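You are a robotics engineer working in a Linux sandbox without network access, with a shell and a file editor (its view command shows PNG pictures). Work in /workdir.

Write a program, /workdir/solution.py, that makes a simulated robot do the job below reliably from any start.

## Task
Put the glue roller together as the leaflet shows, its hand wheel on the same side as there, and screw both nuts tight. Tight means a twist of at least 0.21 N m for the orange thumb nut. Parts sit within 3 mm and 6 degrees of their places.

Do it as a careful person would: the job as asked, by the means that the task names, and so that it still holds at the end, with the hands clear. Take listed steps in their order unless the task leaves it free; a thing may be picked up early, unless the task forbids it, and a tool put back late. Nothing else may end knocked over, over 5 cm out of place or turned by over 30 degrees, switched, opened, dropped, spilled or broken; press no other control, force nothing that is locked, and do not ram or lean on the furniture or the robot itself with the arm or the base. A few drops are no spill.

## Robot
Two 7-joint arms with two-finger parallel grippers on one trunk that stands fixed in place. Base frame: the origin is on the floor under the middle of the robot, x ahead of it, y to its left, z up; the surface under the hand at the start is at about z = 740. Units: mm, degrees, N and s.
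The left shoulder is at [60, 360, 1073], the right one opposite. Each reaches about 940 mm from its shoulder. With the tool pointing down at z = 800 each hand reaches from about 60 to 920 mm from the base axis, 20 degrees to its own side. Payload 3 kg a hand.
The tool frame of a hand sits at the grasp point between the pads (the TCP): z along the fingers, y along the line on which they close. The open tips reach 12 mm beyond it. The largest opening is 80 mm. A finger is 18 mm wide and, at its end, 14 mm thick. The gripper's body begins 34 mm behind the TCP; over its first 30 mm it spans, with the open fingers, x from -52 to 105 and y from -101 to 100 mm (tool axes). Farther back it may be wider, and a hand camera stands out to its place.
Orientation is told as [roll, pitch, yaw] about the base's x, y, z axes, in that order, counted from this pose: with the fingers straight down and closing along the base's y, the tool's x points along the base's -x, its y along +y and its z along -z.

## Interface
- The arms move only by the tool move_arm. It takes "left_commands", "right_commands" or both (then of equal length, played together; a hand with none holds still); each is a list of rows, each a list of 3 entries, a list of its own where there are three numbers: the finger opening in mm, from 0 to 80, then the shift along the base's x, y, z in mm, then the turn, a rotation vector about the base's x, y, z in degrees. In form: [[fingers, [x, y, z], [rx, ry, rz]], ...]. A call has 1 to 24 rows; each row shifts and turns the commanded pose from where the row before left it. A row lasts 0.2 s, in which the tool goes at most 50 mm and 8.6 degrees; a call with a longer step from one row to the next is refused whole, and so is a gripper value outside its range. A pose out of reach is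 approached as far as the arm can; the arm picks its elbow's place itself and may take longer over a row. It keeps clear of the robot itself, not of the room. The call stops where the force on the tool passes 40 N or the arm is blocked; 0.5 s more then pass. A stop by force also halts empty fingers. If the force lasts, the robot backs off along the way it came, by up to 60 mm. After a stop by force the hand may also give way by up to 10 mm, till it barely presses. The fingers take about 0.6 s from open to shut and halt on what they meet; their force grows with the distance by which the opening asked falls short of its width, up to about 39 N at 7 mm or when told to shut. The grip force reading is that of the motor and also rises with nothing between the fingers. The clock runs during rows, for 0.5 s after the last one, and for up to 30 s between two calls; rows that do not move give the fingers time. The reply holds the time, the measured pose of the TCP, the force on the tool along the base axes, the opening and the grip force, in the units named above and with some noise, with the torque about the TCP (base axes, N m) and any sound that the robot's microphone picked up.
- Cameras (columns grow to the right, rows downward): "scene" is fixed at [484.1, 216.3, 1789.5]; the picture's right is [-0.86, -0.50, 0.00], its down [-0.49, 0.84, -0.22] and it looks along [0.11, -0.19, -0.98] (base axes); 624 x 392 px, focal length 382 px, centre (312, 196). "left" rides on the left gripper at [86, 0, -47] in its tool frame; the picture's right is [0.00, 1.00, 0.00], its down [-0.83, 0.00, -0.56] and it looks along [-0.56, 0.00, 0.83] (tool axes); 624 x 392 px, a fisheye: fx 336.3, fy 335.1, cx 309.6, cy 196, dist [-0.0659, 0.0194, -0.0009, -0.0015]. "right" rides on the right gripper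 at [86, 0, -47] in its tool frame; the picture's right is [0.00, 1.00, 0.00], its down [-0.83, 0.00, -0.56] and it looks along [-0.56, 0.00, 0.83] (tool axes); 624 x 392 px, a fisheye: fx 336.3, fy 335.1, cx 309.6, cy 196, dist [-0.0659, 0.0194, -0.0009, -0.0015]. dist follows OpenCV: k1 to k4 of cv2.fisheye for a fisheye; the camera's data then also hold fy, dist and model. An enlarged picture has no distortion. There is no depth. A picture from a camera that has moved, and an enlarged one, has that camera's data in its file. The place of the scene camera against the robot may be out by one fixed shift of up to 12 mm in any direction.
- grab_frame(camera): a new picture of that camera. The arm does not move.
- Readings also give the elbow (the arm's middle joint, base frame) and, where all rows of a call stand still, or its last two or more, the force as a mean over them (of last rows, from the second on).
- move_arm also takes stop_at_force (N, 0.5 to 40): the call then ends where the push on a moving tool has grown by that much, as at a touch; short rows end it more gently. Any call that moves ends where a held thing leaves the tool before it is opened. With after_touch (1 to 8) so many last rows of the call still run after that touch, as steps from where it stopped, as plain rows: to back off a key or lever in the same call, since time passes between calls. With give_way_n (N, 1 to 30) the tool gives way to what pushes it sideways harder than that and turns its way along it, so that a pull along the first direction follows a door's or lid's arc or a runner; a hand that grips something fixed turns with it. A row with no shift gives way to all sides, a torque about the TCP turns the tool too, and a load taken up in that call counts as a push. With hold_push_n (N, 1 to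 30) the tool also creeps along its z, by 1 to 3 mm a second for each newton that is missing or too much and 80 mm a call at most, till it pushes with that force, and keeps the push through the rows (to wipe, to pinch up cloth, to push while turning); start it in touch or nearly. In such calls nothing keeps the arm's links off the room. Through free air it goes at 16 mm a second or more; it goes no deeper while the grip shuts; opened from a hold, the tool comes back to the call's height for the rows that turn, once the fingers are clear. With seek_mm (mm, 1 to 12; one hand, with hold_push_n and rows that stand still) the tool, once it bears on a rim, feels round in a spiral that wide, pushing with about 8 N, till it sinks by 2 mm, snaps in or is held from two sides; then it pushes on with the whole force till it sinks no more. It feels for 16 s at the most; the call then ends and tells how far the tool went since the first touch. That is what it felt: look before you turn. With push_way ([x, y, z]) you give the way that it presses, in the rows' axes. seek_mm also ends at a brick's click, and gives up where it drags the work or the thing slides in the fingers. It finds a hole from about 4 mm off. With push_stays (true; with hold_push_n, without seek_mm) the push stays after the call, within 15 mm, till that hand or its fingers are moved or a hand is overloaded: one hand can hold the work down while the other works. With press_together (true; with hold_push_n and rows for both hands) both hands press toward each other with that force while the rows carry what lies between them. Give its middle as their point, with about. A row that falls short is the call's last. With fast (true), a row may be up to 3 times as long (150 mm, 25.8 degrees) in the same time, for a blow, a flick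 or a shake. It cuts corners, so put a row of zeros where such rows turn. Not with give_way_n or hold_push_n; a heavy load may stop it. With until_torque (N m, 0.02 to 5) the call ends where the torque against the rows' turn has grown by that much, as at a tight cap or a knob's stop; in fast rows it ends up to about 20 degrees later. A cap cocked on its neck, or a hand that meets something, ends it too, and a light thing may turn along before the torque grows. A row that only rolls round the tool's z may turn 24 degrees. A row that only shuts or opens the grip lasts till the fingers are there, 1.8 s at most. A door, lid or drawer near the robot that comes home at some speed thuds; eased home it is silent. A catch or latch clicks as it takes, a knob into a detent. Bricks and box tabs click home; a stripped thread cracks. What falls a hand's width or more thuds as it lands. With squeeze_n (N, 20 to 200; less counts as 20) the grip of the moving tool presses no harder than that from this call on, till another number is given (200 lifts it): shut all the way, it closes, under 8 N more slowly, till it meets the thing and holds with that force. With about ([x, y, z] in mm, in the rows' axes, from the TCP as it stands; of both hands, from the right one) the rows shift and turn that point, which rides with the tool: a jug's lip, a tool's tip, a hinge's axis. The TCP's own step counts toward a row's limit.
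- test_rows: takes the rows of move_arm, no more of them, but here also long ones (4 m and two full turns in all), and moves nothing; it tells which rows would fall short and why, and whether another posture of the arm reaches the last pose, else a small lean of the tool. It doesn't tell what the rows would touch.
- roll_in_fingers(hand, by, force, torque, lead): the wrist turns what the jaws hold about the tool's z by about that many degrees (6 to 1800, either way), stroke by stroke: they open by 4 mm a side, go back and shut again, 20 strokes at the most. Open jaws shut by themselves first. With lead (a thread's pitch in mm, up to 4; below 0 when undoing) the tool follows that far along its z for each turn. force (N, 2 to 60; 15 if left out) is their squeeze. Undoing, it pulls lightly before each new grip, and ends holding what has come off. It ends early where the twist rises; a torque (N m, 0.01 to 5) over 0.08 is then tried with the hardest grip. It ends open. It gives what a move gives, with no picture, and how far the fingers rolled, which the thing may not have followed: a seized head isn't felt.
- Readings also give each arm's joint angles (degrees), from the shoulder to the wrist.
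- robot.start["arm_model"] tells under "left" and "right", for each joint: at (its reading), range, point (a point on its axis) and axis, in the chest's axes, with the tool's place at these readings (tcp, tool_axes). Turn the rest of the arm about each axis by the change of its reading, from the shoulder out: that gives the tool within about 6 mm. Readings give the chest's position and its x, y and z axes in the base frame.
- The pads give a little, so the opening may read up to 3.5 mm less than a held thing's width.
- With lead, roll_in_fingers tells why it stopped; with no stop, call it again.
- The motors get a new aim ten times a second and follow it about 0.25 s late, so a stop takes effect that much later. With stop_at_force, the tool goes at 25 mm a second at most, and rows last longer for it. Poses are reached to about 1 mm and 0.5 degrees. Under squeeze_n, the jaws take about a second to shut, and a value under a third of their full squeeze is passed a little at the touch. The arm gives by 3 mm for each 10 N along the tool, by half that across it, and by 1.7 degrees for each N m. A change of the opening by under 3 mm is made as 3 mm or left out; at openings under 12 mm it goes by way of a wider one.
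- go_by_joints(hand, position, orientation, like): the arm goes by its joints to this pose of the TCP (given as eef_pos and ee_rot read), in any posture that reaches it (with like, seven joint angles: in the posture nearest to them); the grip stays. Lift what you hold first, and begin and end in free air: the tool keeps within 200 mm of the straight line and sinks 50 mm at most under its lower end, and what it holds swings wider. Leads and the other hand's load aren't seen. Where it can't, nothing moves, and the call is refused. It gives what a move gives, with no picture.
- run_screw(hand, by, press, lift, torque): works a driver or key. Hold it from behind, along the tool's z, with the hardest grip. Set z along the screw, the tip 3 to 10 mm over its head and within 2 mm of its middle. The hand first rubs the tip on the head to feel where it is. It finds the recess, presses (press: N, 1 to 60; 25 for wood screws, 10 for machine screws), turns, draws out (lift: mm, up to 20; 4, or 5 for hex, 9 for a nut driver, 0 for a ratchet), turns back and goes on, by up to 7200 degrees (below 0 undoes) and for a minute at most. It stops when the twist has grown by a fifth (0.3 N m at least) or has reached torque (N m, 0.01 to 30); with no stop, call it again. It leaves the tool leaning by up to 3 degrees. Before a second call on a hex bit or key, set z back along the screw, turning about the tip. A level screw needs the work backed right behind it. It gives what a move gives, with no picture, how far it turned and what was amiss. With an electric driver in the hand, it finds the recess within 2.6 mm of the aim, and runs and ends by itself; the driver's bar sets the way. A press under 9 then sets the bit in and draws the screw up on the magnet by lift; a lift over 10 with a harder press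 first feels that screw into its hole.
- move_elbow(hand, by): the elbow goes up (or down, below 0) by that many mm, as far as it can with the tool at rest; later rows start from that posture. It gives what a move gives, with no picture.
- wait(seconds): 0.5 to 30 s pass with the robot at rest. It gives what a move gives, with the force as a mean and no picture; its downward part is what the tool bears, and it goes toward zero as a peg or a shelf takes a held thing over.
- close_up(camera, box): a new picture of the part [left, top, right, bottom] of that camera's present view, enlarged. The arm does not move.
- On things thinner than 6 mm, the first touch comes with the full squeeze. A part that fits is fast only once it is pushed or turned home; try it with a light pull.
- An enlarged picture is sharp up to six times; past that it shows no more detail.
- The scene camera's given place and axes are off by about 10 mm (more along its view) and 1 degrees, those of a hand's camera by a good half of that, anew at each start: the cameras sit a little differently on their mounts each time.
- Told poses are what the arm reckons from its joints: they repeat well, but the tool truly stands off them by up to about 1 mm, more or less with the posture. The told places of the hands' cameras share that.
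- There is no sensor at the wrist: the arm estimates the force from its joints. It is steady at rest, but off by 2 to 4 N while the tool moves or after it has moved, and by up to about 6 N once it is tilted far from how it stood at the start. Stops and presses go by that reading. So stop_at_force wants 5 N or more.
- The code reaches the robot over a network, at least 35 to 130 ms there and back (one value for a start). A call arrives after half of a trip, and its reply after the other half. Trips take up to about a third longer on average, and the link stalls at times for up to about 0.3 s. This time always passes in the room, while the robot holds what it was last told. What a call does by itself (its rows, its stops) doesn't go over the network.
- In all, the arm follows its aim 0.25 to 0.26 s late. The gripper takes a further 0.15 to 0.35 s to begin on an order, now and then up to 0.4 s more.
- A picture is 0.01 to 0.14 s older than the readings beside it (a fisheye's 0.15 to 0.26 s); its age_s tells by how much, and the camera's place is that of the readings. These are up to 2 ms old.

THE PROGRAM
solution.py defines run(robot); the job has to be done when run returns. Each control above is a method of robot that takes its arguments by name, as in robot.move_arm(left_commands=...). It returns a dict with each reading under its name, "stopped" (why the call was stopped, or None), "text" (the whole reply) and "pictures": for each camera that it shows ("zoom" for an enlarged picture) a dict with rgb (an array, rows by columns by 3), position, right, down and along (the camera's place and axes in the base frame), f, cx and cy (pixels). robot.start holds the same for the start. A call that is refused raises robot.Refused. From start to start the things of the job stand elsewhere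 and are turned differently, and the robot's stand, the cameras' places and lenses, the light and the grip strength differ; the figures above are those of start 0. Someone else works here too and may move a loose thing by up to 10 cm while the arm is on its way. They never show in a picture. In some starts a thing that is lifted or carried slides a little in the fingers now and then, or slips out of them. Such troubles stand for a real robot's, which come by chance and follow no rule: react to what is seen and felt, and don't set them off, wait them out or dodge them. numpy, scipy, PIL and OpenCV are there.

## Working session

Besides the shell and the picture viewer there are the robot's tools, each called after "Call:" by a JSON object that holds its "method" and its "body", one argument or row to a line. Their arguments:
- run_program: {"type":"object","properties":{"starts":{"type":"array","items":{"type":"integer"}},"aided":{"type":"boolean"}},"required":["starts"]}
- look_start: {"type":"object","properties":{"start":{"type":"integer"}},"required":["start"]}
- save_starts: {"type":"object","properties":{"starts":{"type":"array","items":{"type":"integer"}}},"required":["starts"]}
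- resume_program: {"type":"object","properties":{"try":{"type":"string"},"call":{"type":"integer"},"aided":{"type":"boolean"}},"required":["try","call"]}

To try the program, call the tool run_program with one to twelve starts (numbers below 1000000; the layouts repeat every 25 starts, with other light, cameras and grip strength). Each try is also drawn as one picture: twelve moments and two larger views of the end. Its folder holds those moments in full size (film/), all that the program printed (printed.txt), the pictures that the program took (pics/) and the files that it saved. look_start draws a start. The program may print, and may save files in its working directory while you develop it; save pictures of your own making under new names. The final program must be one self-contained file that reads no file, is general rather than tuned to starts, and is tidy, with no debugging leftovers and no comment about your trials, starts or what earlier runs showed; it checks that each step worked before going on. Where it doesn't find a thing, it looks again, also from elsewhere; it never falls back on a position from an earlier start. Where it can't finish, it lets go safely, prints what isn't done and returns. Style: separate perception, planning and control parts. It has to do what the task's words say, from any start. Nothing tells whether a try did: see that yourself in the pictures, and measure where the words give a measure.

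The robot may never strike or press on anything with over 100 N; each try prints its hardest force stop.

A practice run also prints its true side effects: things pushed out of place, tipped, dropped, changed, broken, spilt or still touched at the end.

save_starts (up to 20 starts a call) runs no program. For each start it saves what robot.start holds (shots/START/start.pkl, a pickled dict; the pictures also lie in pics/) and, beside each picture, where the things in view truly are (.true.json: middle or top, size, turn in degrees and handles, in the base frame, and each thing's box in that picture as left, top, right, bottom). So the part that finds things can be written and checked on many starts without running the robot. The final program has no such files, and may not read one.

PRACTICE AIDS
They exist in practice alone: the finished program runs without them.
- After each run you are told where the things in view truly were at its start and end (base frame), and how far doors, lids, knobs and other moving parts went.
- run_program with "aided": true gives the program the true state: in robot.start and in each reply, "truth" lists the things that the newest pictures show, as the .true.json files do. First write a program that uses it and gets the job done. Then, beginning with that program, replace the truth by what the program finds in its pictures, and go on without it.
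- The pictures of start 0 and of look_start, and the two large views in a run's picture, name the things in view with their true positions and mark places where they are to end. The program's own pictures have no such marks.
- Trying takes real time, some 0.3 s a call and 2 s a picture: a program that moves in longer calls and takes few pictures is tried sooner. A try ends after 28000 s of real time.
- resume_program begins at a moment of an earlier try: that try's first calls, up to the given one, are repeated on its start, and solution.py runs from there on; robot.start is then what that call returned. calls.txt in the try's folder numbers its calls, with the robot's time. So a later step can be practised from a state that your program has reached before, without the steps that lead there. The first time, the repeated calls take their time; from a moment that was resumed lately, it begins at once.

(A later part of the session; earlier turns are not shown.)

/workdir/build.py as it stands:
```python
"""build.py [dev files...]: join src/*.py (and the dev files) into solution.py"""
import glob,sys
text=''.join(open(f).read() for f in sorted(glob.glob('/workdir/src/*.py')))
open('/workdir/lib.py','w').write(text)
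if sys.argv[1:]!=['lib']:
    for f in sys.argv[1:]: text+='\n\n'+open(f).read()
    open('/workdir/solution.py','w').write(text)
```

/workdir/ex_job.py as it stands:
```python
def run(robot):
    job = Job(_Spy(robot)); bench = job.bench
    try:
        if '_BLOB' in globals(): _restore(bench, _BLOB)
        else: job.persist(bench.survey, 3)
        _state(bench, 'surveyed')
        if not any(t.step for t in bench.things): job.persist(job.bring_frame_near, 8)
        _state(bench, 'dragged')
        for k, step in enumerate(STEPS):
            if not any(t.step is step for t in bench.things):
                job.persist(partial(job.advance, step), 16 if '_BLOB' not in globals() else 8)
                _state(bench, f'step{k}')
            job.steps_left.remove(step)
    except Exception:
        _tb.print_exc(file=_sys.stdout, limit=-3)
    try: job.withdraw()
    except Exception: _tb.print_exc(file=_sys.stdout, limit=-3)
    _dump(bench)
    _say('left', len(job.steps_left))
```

Call:
{"method": "run_program", "body": {
  "starts": [500,501,502,503,504,505,506,507,508]
}}

```text
start 500: the program ran to its end; ended at 1686 s after 912 calls; force stops 0; side effects: none; picture: runs/050_start500/film.png
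truly, at the start (base frame, mm): glue roller frame middle [750.0, 80.0, 804.0], turned 106.0 degrees; glue trough middle [589.0, 364.0, 763.0], turned 46.0 degrees; steel glue roller middle [798.0, 347.0, 778.0], turned -90.0 degrees; rubber pressure roller middle [710.0, 360.0, 772.0], turned -90.0 degrees; bronze bottom bearing middle [795.0, -346.0, 749.0], turned 30.0 degrees; tall nylon bearing middle [855.0, -112.0, 761.0], turned 15.0 degrees; blue cap bearing middle [849.0, -179.0, 754.0], turned 83.0 degrees; bridge bar middle [673.0, -254.0, 752.0], turned -155.0 degrees; bronze bottom bearing middle [721.0, -202.0, 757.0], turned 172.0 degrees; tall nylon bearing middle [603.0, -304.0, 769.0], turned -13.0 degrees; blue cap bearing middle [789.0, -241.0, 757.0], turned 167.0 degrees; bridge bar middle [880.0, -255.0, 744.0], turned -157.0 degrees; feed table middle [597.0, -102.0, 760.0], turned 26.0 degrees; orange thumb nut middle [733.0, -266.0, 756.0], turned 134.0 degrees; orange thumb nut middle [547.0, -202.0, 748.0], turned 146.0 degrees; bearing board middle [708.0, -190.0, 744.0], turned -90.0 degrees
truly, at the end (base frame, mm): glue roller frame middle [675.0, 75.0, 804.0], turned 123.0 degrees; glue trough middle [660.0, 65.0, 765.0], turned 123.0 degrees; steel glue roller middle [653.0, 76.0, 792.0], turned 123.0 degrees; rubber pressure roller middle [660.0, 66.0, 835.0], turned -57.0 degrees; bronze bottom bearing middle [621.0, 126.0, 783.0], turned 123.0 degrees; tall nylon bearing middle [621.0, 127.0, 813.0], turned -57.0 degrees; blue cap bearing middle [621.0, 126.0, 844.0], turned 123.0 degrees; bridge bar middle [698.0, 4.0, 857.0], turned -58.0 degrees; bronze bottom bearing middle [698.0, 5.0, 783.0], turned -57.0 degrees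; tall nylon bearing middle [699.0, 5.0, 813.0], turned -58.0 degrees; blue cap bearing middle [699.0, 5.0, 844.0], turned 122.0 degrees; bridge bar middle [621.0, 125.0, 857.0], turned -58.0 degrees; feed table middle [709.0, 96.0, 817.0], turned 123.0 degrees; orange thumb nut middle [681.0, -7.0, 869.0], turned -25.0 degrees; orange thumb nut middle [603.0, 115.0, 869.0], turned 92.0 degrees; roller board middle [708.0, 350.0, 761.0], turned -90.0 degrees
Setback: the bronze bearing is not where it was.
A thumb nut is tight: it bore 0.83 N m.
A thumb nut is tight: it bore 0.82 N m.
The glue roller is put together and both nuts are tight.

start 501: the program ran to its end; ended at 1613 s after 817 calls; force stops 0; side effects: none; picture: runs/050_start501/film.png
truly, at the start (base frame, mm): glue roller frame middle [770.0, -49.0, 804.0], turned -178.0 degrees; glue trough middle [569.0, 241.0, 763.0], turned 126.0 degrees; steel glue roller middle [785.0, 236.0, 778.0], turned -91.0 degrees; rubber pressure roller middle [698.0, 249.0, 772.0], turned -91.0 degrees; bronze bottom bearing middle [746.0, -209.0, 757.0], turned 6.0 degrees; tall nylon bearing middle [801.0, -151.0, 766.0], turned -35.0 degrees; blue cap bearing middle [846.0, -310.0, 754.0], turned -106.0 degrees; bridge bar middle [839.0, -375.0, 752.0], turned 110.0 degrees; bronze bottom bearing middle [829.0, -246.0, 757.0], turned 42.0 degrees; tall nylon bearing middle [787.0, -325.0, 769.0], turned 67.0 degrees; blue cap bearing middle [628.0, -378.0, 757.0], turned -136.0 degrees; bridge bar middle [746.0, -389.0, 752.0], turned -59.0 degrees; feed table middle [578.0, -239.0, 760.0], turned 30.0 degrees; orange thumb nut middle [568.0, -371.0, 749.0], turned -54.0 degrees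; orange thumb nut middle [576.0, -424.0, 749.0], turned 96.0 degrees; roller board middle [695.0, 239.0, 761.0], turned -91.0 degrees
truly, at the end (base frame, mm): glue roller frame middle [681.0, -20.0, 804.0], turned 151.0 degrees; glue trough middle [672.0, -35.0, 765.0], turned 151.0 degrees; steel glue roller middle [660.0, -29.0, 792.0], turned 151.0 degrees; rubber pressure roller middle [673.0, -36.0, 835.0], turned -29.0 degrees; bronze bottom bearing middle [735.0, -71.0, 783.0], turned -29.0 degrees; tall nylon bearing middle [609.0, -1.0, 813.0], turned -29.0 degrees; blue cap bearing middle [610.0, -1.0, 844.0], turned 151.0 degrees; bridge bar middle [609.0, -1.0, 857.0], turned 151.0 degrees; bronze bottom bearing middle [609.0, -1.0, 783.0], turned -29.0 degrees; tall nylon bearing middle [736.0, -71.0, 813.0], turned 151.0 degrees; blue cap bearing middle [736.0, -71.0, 844.0], turned 151.0 degrees; bridge bar middle [735.0, -71.0, 857.0], turned -29.0 degrees; feed table middle [701.0, 15.0, 817.0], turned 151.0 degrees; orange thumb nut middle [599.0, -19.0, 869.0], turned -115.0 degrees; orange thumb nut middle [725.0, -89.0, 869.0], turned 65.0 degrees
Setback: the right arm was stopped on its way: stopped in row 13 (right hand): the held thing left the tool; the commanded pose is now the measured one.
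Setback: the right arm was stopped on its way: stopped in row 5 (right hand): the held thing left the tool; the commanded pose is now the measured one.
A thumb nut is tight: it bore 0.67 N m.
A thumb nut is tight: it bore 0.70 N m.
The glue roller is put together and both nuts are tight.

start 502: the program ran to its end; ended at 1733 s after 851 calls; force stops 0; side effects: none; picture: runs/050_start502/film.png
truly, at the start (base frame, mm): glue roller frame middle [748.0, 38.0, 804.0], turned 71.0 degrees; glue trough middle [625.0, 355.0, 763.0], turned -113.0 degrees; steel glue roller middle [874.0, 393.0, 767.0], turned -152.0 degrees; rubber pressure roller middle [721.0, 336.0, 772.0], turned -91.0 degrees; bronze bottom bearing middle [670.0, -398.0, 749.0], turned 101.0 degrees; tall nylon bearing middle [779.0, -133.0, 769.0], turned 17.0 degrees; blue cap bearing middle [854.0, -278.0, 752.0], turned 36.0 degrees; bridge bar middle [777.0, -287.0, 752.0], turned 146.0 degrees; bronze bottom bearing middle [720.0, -248.0, 757.0], turned -95.0 degrees; tall nylon bearing middle [822.0, -211.0, 769.0], turned -116.0 degrees; blue cap bearing middle [561.0, -279.0, 752.0], turned 47.0 degrees; bridge bar middle [693.0, -339.0, 752.0], turned -59.0 degrees; feed table middle [595.0, -180.0, 760.0], turned -124.0 degrees; orange thumb nut middle [752.0, -197.0, 756.0], turned -21.0 degrees; orange thumb nut middle [608.0, -331.0, 756.0], turned 166.0 degrees; bearing board middle [708.0, -240.0, 744.0], turned -90.0 degrees
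truly, at the end (base frame, mm): glue roller frame middle [663.0, 53.0, 804.0], turned 112.0 degrees; glue trough middle [647.0, 46.0, 765.0], turned -68.0 degrees; steel glue roller middle [642.0, 58.0, 792.0], turned 112.0 degrees; rubber pressure roller middle [647.0, 47.0, 835.0], turned -68.0 degrees; bronze bottom bearing middle [619.0, 114.0, 783.0], turned 112.0 degrees; tall nylon bearing middle [674.0, -20.0, 813.0], turned 112.0 degrees; blue cap bearing middle [674.0, -19.0, 844.0], turned 112.0 degrees; bridge bar middle [674.0, -20.0, 857.0], turned 111.0 degrees; bronze bottom bearing middle [673.0, -21.0, 783.0], turned -68.0 degrees; tall nylon bearing middle [620.0, 113.0, 813.0], turned 112.0 degrees; blue cap bearing middle [620.0, 113.0, 844.0], turned -68.0 degrees; bridge bar middle [620.0, 113.0, 857.0], turned -68.0 degrees; feed table middle [700.0, 68.0, 817.0], turned 112.0 degrees; orange thumb nut middle [655.0, -28.0, 869.0], turned 166.0 degrees; orange thumb nut middle [601.0, 106.0, 869.0], turned 129.0 degrees
Setback: the right arm was stopped on its way: stopped in row 4 (right hand): the held thing left the tool; the commanded pose is now the measured one.
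A thumb nut is tight: it bore 0.33 N m.
Setback: the thumb nut is not in the fingers as it should be.
A thumb nut is tight: it bore 0.46 N m.
The glue roller is put together and both nuts are tight.

start 503: the program ran to its end; ended at 1681 s after 844 calls; force stops 0; side effects: none; picture: runs/050_start503/film.png
truly, at the start (base frame, mm): glue roller frame middle [789.0, 26.0, 804.0], turned -24.0 degrees; glue trough middle [625.0, 268.0, 763.0], turned -71.0 degrees; steel glue roller middle [842.0, 307.0, 778.0], turned -93.0 degrees; rubber pressure roller middle [755.0, 325.0, 772.0], turned -93.0 degrees; bronze bottom bearing middle [763.0, -147.0, 757.0], turned -90.0 degrees; tall nylon bearing middle [830.0, -123.0, 769.0], turned 120.0 degrees; blue cap bearing middle [696.0, -291.0, 757.0], turned 19.0 degrees; bridge bar middle [874.0, -265.0, 752.0], turned 34.0 degrees; bronze bottom bearing middle [600.0, -327.0, 749.0], turned -10.0 degrees; tall nylon bearing middle [771.0, -312.0, 769.0], turned -178.0 degrees; blue cap bearing middle [823.0, -336.0, 757.0], turned 98.0 degrees; bridge bar middle [784.0, -217.0, 752.0], turned -39.0 degrees; feed table middle [670.0, -178.0, 760.0], turned -90.0 degrees; orange thumb nut middle [587.0, -242.0, 748.0], turned 45.0 degrees; orange thumb nut middle [714.0, -361.0, 756.0], turned -11.0 degrees; roller board middle [753.0, 315.0, 761.0], turned -93.0 degrees
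truly, at the end (base frame, mm): glue roller frame middle [652.0, 26.0, 804.0], turned 86.0 degrees; glue trough middle [634.0, 27.0, 765.0], turned -94.0 degrees; steel glue roller middle [635.0, 40.0, 792.0], turned 86.0 degrees; rubber pressure roller middle [634.0, 27.0, 835.0], turned -94.0 degrees; bronze bottom bearing middle [629.0, -44.0, 783.0], turned 86.0 degrees; tall nylon bearing middle [640.0, 99.0, 813.0], turned -94.0 degrees; blue cap bearing middle [629.0, -45.0, 844.0], turned 86.0 degrees; bridge bar middle [639.0, 100.0, 857.0], turned 86.0 degrees; bronze bottom bearing middle [640.0, 98.0, 783.0], turned -94.0 degrees; tall nylon bearing middle [629.0, -45.0, 813.0], turned -94.0 degrees; blue cap bearing middle [640.0, 99.0, 844.0], turned 86.0 degrees; bridge bar middle [630.0, -45.0, 857.0], turned 86.0 degrees; feed table middle [692.0, 23.0, 817.0], turned 85.0 degrees; orange thumb nut middle [619.0, 100.0, 869.0], turned 52.0 degrees; orange thumb nut middle [609.0, -43.0, 869.0], turned 21.0 degrees
truly, parts that move: base unit drawer slides from 0 (shut) to 445 (open) mm: 0 at the start, 0 to 0 on the way, 0 at the end
Setback: the right arm was stopped on its way: stopped in row 14 (right hand): the held thing left the tool; the commanded pose is now the measured one.
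A thumb nut is tight: it bore 0.71 N m.
A thumb nut is tight: it bore 0.65 N m.
The glue roller is put together and both nuts are tight.

start 504: the program ran to its end; ended at 1365 s after 682 calls; force stops 0; side effects: none; picture: runs/050_start504/film.png
truly, at the start (base frame, mm): glue roller frame middle [658.0, -23.0, 804.0], turned -178.0 degrees; glue trough middle [566.0, 318.0, 762.0], turned -127.0 degrees; steel glue roller middle [857.0, 354.0, 768.0], turned -50.0 degrees; rubber pressure roller middle [711.0, 290.0, 772.0], turned -89.0 degrees; bronze bottom bearing middle [680.0, -158.0, 757.0], turned -110.0 degrees; tall nylon bearing middle [839.0, -80.0, 761.0], turned -45.0 degrees; blue cap bearing middle [749.0, -306.0, 757.0], turned 69.0 degrees; bridge bar middle [715.0, -254.0, 752.0], turned 110.0 degrees; bronze bottom bearing middle [713.0, -209.0, 757.0], turned -90.0 degrees; tall nylon bearing middle [875.0, -313.0, 761.0], turned -92.0 degrees; blue cap bearing middle [659.0, -270.0, 757.0], turned -3.0 degrees; bridge bar middle [683.0, -349.0, 752.0], turned -82.0 degrees; feed table middle [620.0, -178.0, 760.0], turned -90.0 degrees; orange thumb nut middle [554.0, -354.0, 748.0], turned -172.0 degrees; orange thumb nut middle [551.0, -262.0, 748.0], turned 73.0 degrees; bearing board middle [708.0, -240.0, 744.0], turned -90.0 degrees
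truly, at the end (base frame, mm): glue roller frame middle [658.0, -23.0, 804.0], turned -179.0 degrees; glue trough middle [658.0, -41.0, 765.0], turned -179.0 degrees; steel glue roller middle [645.0, -41.0, 792.0], turned -179.0 degrees; rubber pressure roller middle [659.0, -41.0, 835.0], turned -179.0 degrees; bronze bottom bearing middle [731.0, -39.0, 783.0], turned -179.0 degrees; tall nylon bearing middle [586.0, -42.0, 813.0], turned 1.0 degrees; blue cap bearing middle [731.0, -39.0, 844.0], turned 1.0 degrees; bridge bar middle [730.0, -39.0, 857.0], turned -179.0 degrees; bronze bottom bearing middle [586.0, -43.0, 783.0], turned -179.0 degrees; tall nylon bearing middle [731.0, -39.0, 813.0], turned -179.0 degrees; blue cap bearing middle [586.0, -43.0, 844.0], turned -179.0 degrees; bridge bar middle [587.0, -42.0, 857.0], turned 1.0 degrees; feed table middle [658.0, 17.0, 817.0], turned -178.0 degrees; orange thumb nut middle [587.0, -63.0, 869.0], turned 165.0 degrees; orange thumb nut middle [731.0, -60.0, 869.0], turned 132.0 degrees
A thumb nut is tight: it bore 0.63 N m.
A thumb nut is tight: it bore 0.50 N m.
The glue roller is put together and both nuts are tight.

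start 505: the program ran to its end; ended at 1507 s after 748 calls; force stops 0; side effects: none; picture: runs/050_start505/film.png
truly, at the start (base frame, mm): glue roller frame middle [740.0, -16.0, 804.0], turned -114.0 degrees; glue trough middle [552.0, 198.0, 761.0], turned -107.0 degrees; steel glue roller middle [862.0, 283.0, 769.0], turned 6.0 degrees; rubber pressure roller middle [702.0, 264.0, 772.0], turned -89.0 degrees; bronze bottom bearing middle [738.0, -218.0, 757.0], turned -162.0 degrees; tall nylon bearing middle [845.0, -179.0, 753.0], turned 2.0 degrees; blue cap bearing middle [781.0, -323.0, 757.0], turned -90.0 degrees; bridge bar middle [698.0, -322.0, 752.0], turned -90.0 degrees; bronze bottom bearing middle [750.0, -385.0, 757.0], turned 10.0 degrees; tall nylon bearing middle [781.0, -261.0, 769.0], turned -90.0 degrees; blue cap bearing middle [681.0, -366.0, 757.0], turned 165.0 degrees; bridge bar middle [850.0, -309.0, 744.0], turned 0.0 degrees; feed table middle [618.0, -263.0, 760.0], turned 2.0 degrees; orange thumb nut middle [623.0, -341.0, 756.0], turned 89.0 degrees; orange thumb nut middle [575.0, -422.0, 753.0], turned 150.0 degrees; bearing board middle [693.0, -291.0, 744.0], turned -90.0 degrees
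truly, at the end (base frame, mm): glue roller frame middle [661.0, -26.0, 804.0], turned -83.0 degrees; glue trough middle [680.0, -23.0, 765.0], turned -83.0 degrees; steel glue roller middle [680.0, -37.0, 792.0], turned -83.0 degrees; rubber pressure roller middle [679.0, -24.0, 835.0], turned -83.0 degrees; bronze bottom bearing middle [687.0, -96.0, 783.0], turned 97.0 degrees; tall nylon bearing middle [688.0, -96.0, 813.0], turned -83.0 degrees; blue cap bearing middle [688.0, -96.0, 844.0], turned -83.0 degrees; bridge bar middle [670.0, 48.0, 857.0], turned -84.0 degrees; bronze bottom bearing middle [670.0, 47.0, 783.0], turned 97.0 degrees; tall nylon bearing middle [670.0, 47.0, 813.0], turned -83.0 degrees; blue cap bearing middle [670.0, 48.0, 844.0], turned -83.0 degrees; bridge bar middle [687.0, -95.0, 857.0], turned 97.0 degrees; feed table middle [622.0, -31.0, 817.0], turned -83.0 degrees; orange thumb nut middle [690.0, 50.0, 869.0], turned 40.0 degrees; orange thumb nut middle [708.0, -93.0, 869.0], turned -49.0 degrees
Setback: the bridge bar is not where it was.
A thumb nut is tight: it bore 0.77 N m.
A thumb nut is tight: it bore 0.59 N m.
The glue roller is put together and both nuts are tight.

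start 506: the program ran to its end; ended at 2077 s after 1084 calls; force stops 0; side effects: none; picture: runs/050_start506/film.png
truly, at the start (base frame, mm): glue roller frame middle [742.0, 84.0, 804.0], turned -63.0 degrees; glue trough middle [542.0, 348.0, 760.0], turned 97.0 degrees; steel glue roller middle [785.0, 351.0, 778.0], turned -90.0 degrees; rubber pressure roller middle [697.0, 364.0, 772.0], turned -90.0 degrees; bronze bottom bearing middle [737.0, -349.0, 749.0], turned -178.0 degrees; tall nylon bearing middle [846.0, -86.0, 766.0], turned 127.0 degrees; blue cap bearing middle [558.0, -283.0, 749.0], turned -79.0 degrees; bridge bar middle [713.0, -221.0, 752.0], turned -90.0 degrees; bronze bottom bearing middle [564.0, -222.0, 752.0], turned -170.0 degrees; tall nylon bearing middle [783.0, -190.0, 769.0], turned 56.0 degrees; blue cap bearing middle [858.0, -264.0, 749.0], turned 83.0 degrees; bridge bar middle [687.0, -266.0, 752.0], turned -121.0 degrees; feed table middle [567.0, -88.0, 759.0], turned 62.0 degrees; orange thumb nut middle [804.0, -285.0, 756.0], turned 145.0 degrees; orange thumb nut middle [735.0, -180.0, 756.0], turned 84.0 degrees; roller board middle [695.0, 354.0, 761.0], turned -90.0 degrees
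truly, at the end (base frame, mm): glue roller frame middle [679.0, 76.0, 804.0], turned -54.0 degrees; glue trough middle [693.0, 86.0, 765.0], turned 126.0 degrees; steel glue roller middle [700.0, 77.0, 792.0], turned -54.0 degrees; rubber pressure roller middle [693.0, 87.0, 835.0], turned -54.0 degrees; bronze bottom bearing middle [651.0, 146.0, 783.0], turned 126.0 degrees; tall nylon bearing middle [736.0, 28.0, 813.0], turned -54.0 degrees; blue cap bearing middle [736.0, 29.0, 844.0], turned -54.0 degrees; bridge bar middle [651.0, 145.0, 857.0], turned -54.0 degrees; bronze bottom bearing middle [735.0, 29.0, 783.0], turned 126.0 degrees; tall nylon bearing middle [651.0, 146.0, 813.0], turned -54.0 degrees; blue cap bearing middle [651.0, 146.0, 844.0], turned 126.0 degrees; bridge bar middle [735.0, 29.0, 857.0], turned 126.0 degrees; feed table middle [646.0, 53.0, 817.0], turned -54.0 degrees; orange thumb nut middle [668.0, 157.0, 869.0], turned 9.0 degrees; orange thumb nut middle [752.0, 41.0, 869.0], turned -26.0 degrees; roller board middle [695.0, 354.0, 761.0], turned -90.0 degrees
Setback: the bronze bearing is not where it was.
Setback: the left arm was stopped on its way: stopped in row 7 (left hand): the held thing left the tool; the commanded pose is now the measured one.
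Setback: the bronze bearing did not come up.
Setback: the right arm was stopped on its way: stopped in row 17 (right hand): the held thing left the tool; the commanded pose is now the measured one.
Setback: there is no room to put the blue cap down.
Setback: the left arm was stopped on its way: stopped in row 6 (left hand): the held thing left the tool; the commanded pose is now the measured one.
A thumb nut is tight: it bore 0.68 N m.
A thumb nut is tight: it bore 0.63 N m.
The glue roller is put together and both nuts are tight.

start 507: the program ran to its end; ended at 1755 s after 882 calls; force stops 0; side effects: none; picture: runs/050_start507/film.png
truly, at the start (base frame, mm): glue roller frame middle [759.0, 0.0, 804.0], turned -160.0 degrees; glue trough middle [580.0, 327.0, 763.0], turned -73.0 degrees; steel glue roller middle [865.0, 338.0, 769.0], turned 23.0 degrees; rubber pressure roller middle [709.0, 314.0, 772.0], turned -89.0 degrees; bronze bottom bearing middle [700.0, -202.0, 757.0], turned -80.0 degrees; tall nylon bearing middle [766.0, -149.0, 769.0], turned 32.0 degrees; blue cap bearing middle [780.0, -287.0, 757.0], turned -67.0 degrees; bridge bar middle [865.0, -223.0, 744.0], turned 30.0 degrees; bronze bottom bearing middle [540.0, -236.0, 749.0], turned -15.0 degrees; tall nylon bearing middle [796.0, -209.0, 769.0], turned -90.0 degrees; blue cap bearing middle [708.0, -268.0, 757.0], turned 35.0 degrees; bridge bar middle [673.0, -335.0, 752.0], turned -148.0 degrees; feed table middle [620.0, -178.0, 760.0], turned -90.0 degrees; orange thumb nut middle [551.0, -311.0, 748.0], turned 128.0 degrees; orange thumb nut middle [570.0, -369.0, 749.0], turned 51.0 degrees; bearing board middle [708.0, -240.0, 744.0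], turned -90.0 degrees
truly, at the end (base frame, mm): glue roller frame middle [681.0, 18.0, 804.0], turned 132.0 degrees; glue trough middle [668.0, 5.0, 765.0], turned -48.0 degrees; steel glue roller middle [660.0, 15.0, 792.0], turned 132.0 degrees; rubber pressure roller middle [668.0, 5.0, 835.0], turned -48.0 degrees; bronze bottom bearing middle [717.0, -48.0, 783.0], turned -48.0 degrees; tall nylon bearing middle [717.0, -47.0, 813.0], turned -48.0 degrees; blue cap bearing middle [620.0, 59.0, 844.0], turned -48.0 degrees; bridge bar middle [620.0, 59.0, 857.0], turned -48.0 degrees; bronze bottom bearing middle [620.0, 59.0, 783.0], turned -48.0 degrees; tall nylon bearing middle [619.0, 59.0, 813.0], turned -48.0 degrees; blue cap bearing middle [717.0, -47.0, 844.0], turned -48.0 degrees; bridge bar middle [717.0, -47.0, 857.0], turned 132.0 degrees; feed table middle [711.0, 46.0, 817.0], turned 133.0 degrees; orange thumb nut middle [702.0, -61.0, 869.0], turned 82.0 degrees; orange thumb nut middle [604.0, 45.0, 869.0], turned -101.0 degrees
A thumb nut is tight: it bore 0.60 N m.
Setback: the thumb nut is not in the fingers as it should be.
Setback: the thumb nut is not in the fingers as it should be.
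A thumb nut is tight: it bore 0.53 N m.
The glue roller is put together and both nuts are tight.

start 508: the program ran to its end; ended at 1565 s after 794 calls; force stops 0; side effects: none; picture: runs/050_start508/film.png
truly, at the start (base frame, mm): glue roller frame middle [740.0, -22.0, 804.0], turned -93.0 degrees; glue trough middle [600.0, 332.0, 763.0], turned 121.0 degrees; steel glue roller middle [845.0, 281.0, 769.0], turned 152.0 degrees; rubber pressure roller middle [710.0, 260.0, 772.0], turned -90.0 degrees; bronze bottom bearing middle [752.0, -233.0, 757.0], turned -179.0 degrees; tall nylon bearing middle [851.0, -77.0, 761.0], turned -150.0 degrees; blue cap bearing middle [856.0, -254.0, 749.0], turned -161.0 degrees; bridge bar middle [728.0, -380.0, 752.0], turned 9.0 degrees; bronze bottom bearing middle [638.0, -408.0, 757.0], turned 177.0 degrees; tall nylon bearing middle [696.0, -280.0, 769.0], turned -144.0 degrees; blue cap bearing middle [784.0, -352.0, 757.0], turned -168.0 degrees; bridge bar middle [683.0, -384.0, 752.0], turned 7.0 degrees; feed table middle [569.0, -202.0, 759.0], turned 129.0 degrees; orange thumb nut middle [589.0, -422.0, 756.0], turned 68.0 degrees; orange thumb nut middle [538.0, -308.0, 748.0], turned -159.0 degrees; bearing board middle [707.0, -300.0, 744.0], turned -90.0 degrees
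truly, at the end (base frame, mm): glue roller frame middle [681.0, -19.0, 804.0], turned -64.0 degrees; glue trough middle [697.0, -11.0, 765.0], turned 116.0 degrees; steel glue roller middle [703.0, -23.0, 792.0], turned -64.0 degrees; rubber pressure roller middle [697.0, -11.0, 835.0], turned -64.0 degrees; bronze bottom bearing middle [666.0, 54.0, 783.0], turned 116.0 degrees; tall nylon bearing middle [729.0, -76.0, 813.0], turned -64.0 degrees; blue cap bearing middle [729.0, -76.0, 844.0], turned -64.0 degrees; bridge bar middle [665.0, 53.0, 857.0], turned 116.0 degrees; bronze bottom bearing middle [728.0, -75.0, 783.0], turned 116.0 degrees; tall nylon bearing middle [666.0, 54.0, 813.0], turned 116.0 degrees; blue cap bearing middle [665.0, 54.0, 844.0], turned 116.0 degrees; bridge bar middle [728.0, -76.0, 857.0], turned -64.0 degrees; feed table middle [645.0, -36.0, 817.0], turned -64.0 degrees; orange thumb nut middle [684.0, 63.0, 869.0], turned -178.0 degrees; orange thumb nut middle [747.0, -66.0, 869.0], turned -50.0 degrees
A thumb nut is tight: it bore 0.78 N m.
A thumb nut is tight: it bore 0.57 N m.
The glue roller is put together and both nuts are tight.
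```

```bash
cd /workdir && ls runs/050_start507 && tail -5 runs/050_start507/calls.txt && grep -n roll_in runs/050_start507/calls.txt | head -20; ls runs/050_start507/pics | tail -80 | grep png | tr '\n' ' '; cat sheet.py; df -h /workdir | tail -1; du -sh runs
```

```text
calls.txt
film
film.png
pics
printed.txt
solution.py
878 1747.4 s wait
879 1747.5 s close_up
880 1748.8 s wait
881 1754.2 s move_arm
882 1755.2 s move_elbow
651:651 1099.3 s roll_in_fingers
655:655 1168.6 s roll_in_fingers
659:659 1239.3 s roll_in_fingers
815:815 1534.3 s roll_in_fingers
819:819 1603.3 s roll_in_fingers
823:823 1667.6 s roll_in_fingers
687_zoom.png 695_zoom.png 698_zoom.png 702_zoom.png 708_zoom.png 713_zoom.png 718_zoom.png 739_zoom.png 747_zoom.png 756_zoom.png 761_zoom.png 764_zoom.png 769_zoom.png 772_zoom.png 775_zoom.png 780_zoom.png 788_zoom.png 797_zoom.png 802_zoom.png 806_zoom.png 810_zoom.png 813_zoom.png 816_zoom.png 821_zoom.png 829_zoom.png 841_zoom.png 846_zoom.png 849_zoom.png 856_zoom.png 864_zoom.png 868_zoom.png 872_zoom.png 878_zoom.png 882_zoom.png 887_zoom.png 916_zoom.png 924_zoom.png 929_zoom.png 933_zoom.png 941_zoom.png import cv2,sys,numpy as np
def sheet(files,out,cols=3,scale=1,labels=None):
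    ims=[]
    for i,f in enumerate(files):
        im=cv2.imread(f) if isinstance(f,str) else f
        if scale!=1: im=cv2.resize(im,None,fx=scale,fy=scale,interpolation=cv2.INTER_AREA if scale<1 else cv2.INTER_CUBIC)
        im=im.copy()
        t=labels[i] if labels else (f[-40:] if isinstance(f,str) else str(i))
        cv2.putText(im,t,(3,14),0,0.45,(0,0,0),3);cv2.putText(im,t,(3,14),0,0.45,(0,255,255),1)
        ims.append(im)
    h=max(i.shape[0] for i in ims);w=max(i.shape[1] for i in ims)
    rows=(len(ims)+cols-1)//cols
    S=np.zeros((rows*h,cols*w,3),np.uint8)
    for i,im in enumerate(ims):
        r,c=divmod(i,cols);S[r*h:r*h+im.shape[0],c*w:c*w+im.shape[1]]=im
    cv2.imwrite(out,S)
if __name__=='__main__':
    sheet(sys.argv[4:],sys.argv[1],int(sys.argv[2]),float(sys.argv[3]))
/dev/vda        252G   12G   70G  15% /
11G	runs
```

```bash
cd /workdir && P=runs/050_start507/pics; ./py sheet.py tmp/a.png 5 0.55 $(for n in 739 747 756 761 764 769 772 775 780 788 797 802 806 810 813 816 821 829 841 846; do echo $P/${n}_zoom.png; done); sed -n 672,815p runs/050_start507/calls.txt | awk '{printf "%s:%s ", $1, substr($4,1,6)}'
```

```text
672:move_a 673:move_a 674:move_a 675:move_a 676:move_a 677:move_a 678:move_a 679:move_a 680:move_a 681:wait 682:close_ 683:move_a 684:move_a 685:move_a 686:move_a 687:move_a 688:move_a 689:wait 690:close_ 691:move_a 692:move_a 693:move_a 694:wait 695:wait 696:move_a 697:move_a 698:wait 699:close_ 700:move_a 701:move_e 702:wait 703:close_ 704:move_a 705:wait 706:close_ 707:move_a 708:move_e 709:move_a 710:wait 711:close_ 712:move_a 713:wait 714:close_ 715:move_a 716:wait 717:close_ 718:move_a 719:move_a 720:move_a 721:wait 722:close_ 723:move_a 724:move_a 725:move_a 726:move_a 727:move_a 728:move_a 729:wait 730:close_ 731:move_a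 732:move_a 733:move_a 734:wait 735:wait 736:move_a 737:move_a 738:wait 739:close_ 740:move_a 741:move_e 742:wait 743:close_ 744:move_a 745:move_e 746:wait 747:close_ 748:move_a 749:move_a 750:wait 751:close_ 752:move_a 753:wait 754:close_ 755:move_a 756:wait 757:close_ 758:move_a 759:move_a 760:move_a 761:wait 762:close_ 763:move_a 764:move_a 765:move_a 766:move_a 767:move_a 768:move_a 769:wait 770:close_ 771:move_a 772:move_a 773:move_a 774:move_a 775:move_a 776:move_a 777:move_a 778:move_a 779:move_a 780:move_e 781:wait 782:close_ 783:move_a 784:move_e 785:wait 786:close_ 787:move_a 788:wait 789:close_ 790:move_a 791:move_a 792:move_a 793:move_e 794:move_a 795:wait 796:close_ 797:move_a 798:move_a 799:move_a 800:move_a 801:move_a 802:move_a 803:wait 804:close_ 805:move_a 806:move_a 807:wait 808:close_ 809:move_a 810:move_a 811:wait 812:close_ 813:move_a 814:move_a 815:roll_i 
```

View /workdir/tmp/a.png

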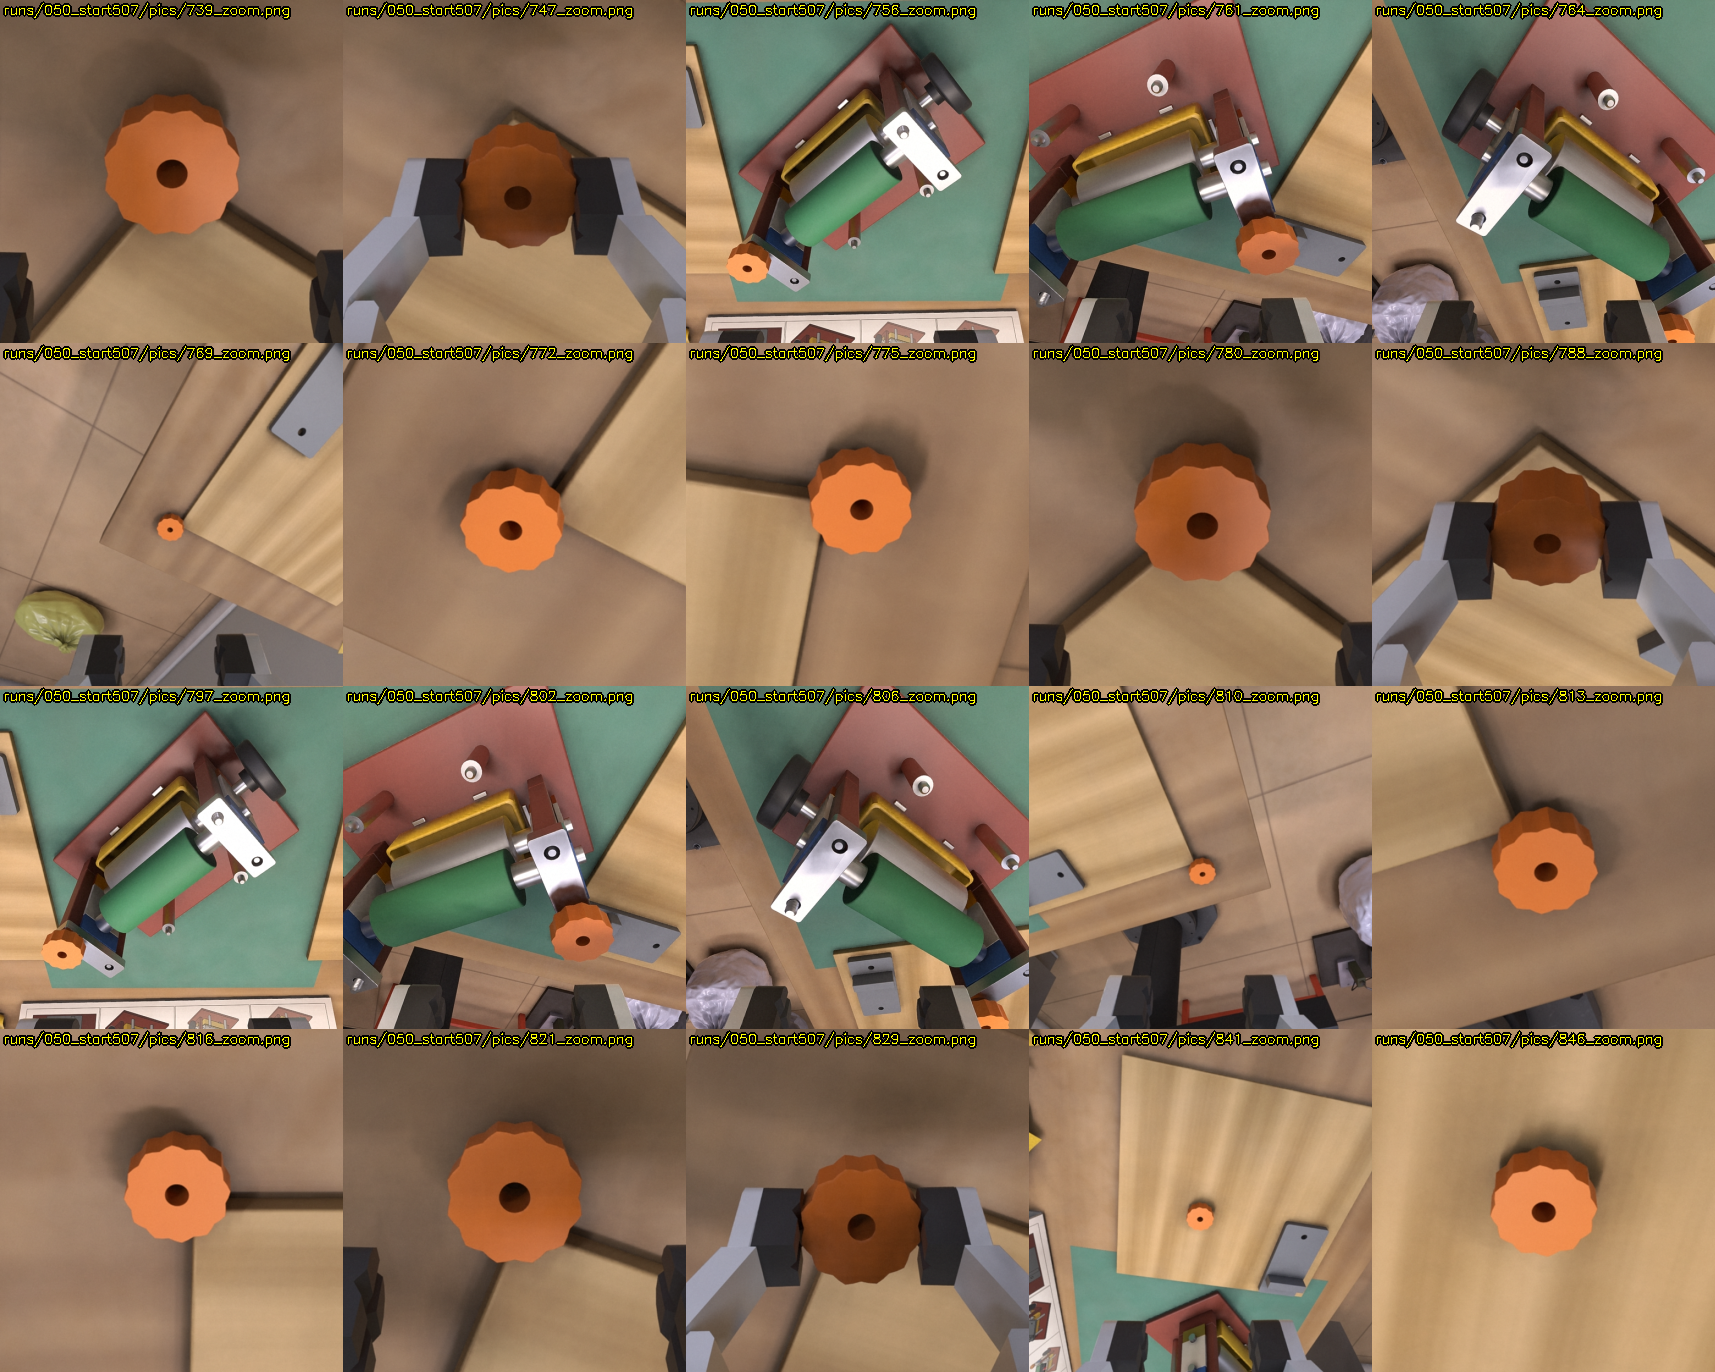

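```bash
cd /workdir && python3 build.py hooks.py ex_job.py && for k in "thumb nut" "bridge bar" "blue cap" "nylon bearing" "bronze bearing" "glue trough" "feed table" "steel roller" "rubber roller"; do echo -n "$k: "; grep -h "best $k" runs/04[679]_*/log.txt runs/03[78]_*/log.txt | sed -E 's/.*p\[[0-9, ]+\] ([-0-9.]+) .*/\1/' | sort -n | awk '{a[NR]=$1} END{printf "n=%d ", NR; for(i=1;i<=14;i++) printf "%s ", a[i]; print "| 5%", a[int(NR*0.05)], "median", a[int(NR/2)]}'; done
```

```text
thumb nut: n=690 0.01 0.02 0.31 0.32 0.32 0.33 0.33 0.33 0.34 0.36 0.39 0.41 0.60 0.61 | 5% 0.64 median 0.76
bridge bar: n=493 -0.01 0.15 0.50 0.51 0.51 0.55 0.58 0.58 0.59 0.59 0.59 0.59 0.60 0.61 | 5% 0.63 median 0.77
blue cap: n=537 0.01 0.02 0.50 0.53 0.54 0.55 0.55 0.56 0.56 0.56 0.56 0.57 0.57 0.57 | 5% 0.59 median 0.75
nylon bearing: n=587 0.19 0.20 0.30 0.53 0.54 0.56 0.56 0.57 0.57 0.57 0.58 0.58 0.58 0.58 | 5% 0.63 median 0.74
bronze bearing: n=540 0.00 0.01 0.04 0.54 0.60 0.61 0.62 0.63 0.63 0.63 0.63 0.64 0.64 0.64 | 5% 0.65 median 0.76
glue trough: n=276 0.17 0.50 0.51 0.52 0.52 0.52 0.53 0.54 0.54 0.54 0.54 0.55 0.55 0.56 | 5% 0.55 median 0.69
feed table: n=238 0.20 0.41 0.51 0.61 0.61 0.66 0.67 0.68 0.69 0.69 0.69 0.69 0.69 0.69 | 5% 0.69 median 0.80
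steel roller: n=256 0.25 0.26 0.57 0.57 0.57 0.59 0.60 0.60 0.61 0.61 0.63 0.63 0.64 0.64 | 5% 0.63 median 0.75
rubber roller: n=223 0.62 0.65 0.66 0.67 0.67 0.68 0.68 0.69 0.71 0.71 0.71 0.71 0.71 0.72 | 5% 0.71 median 0.80
```

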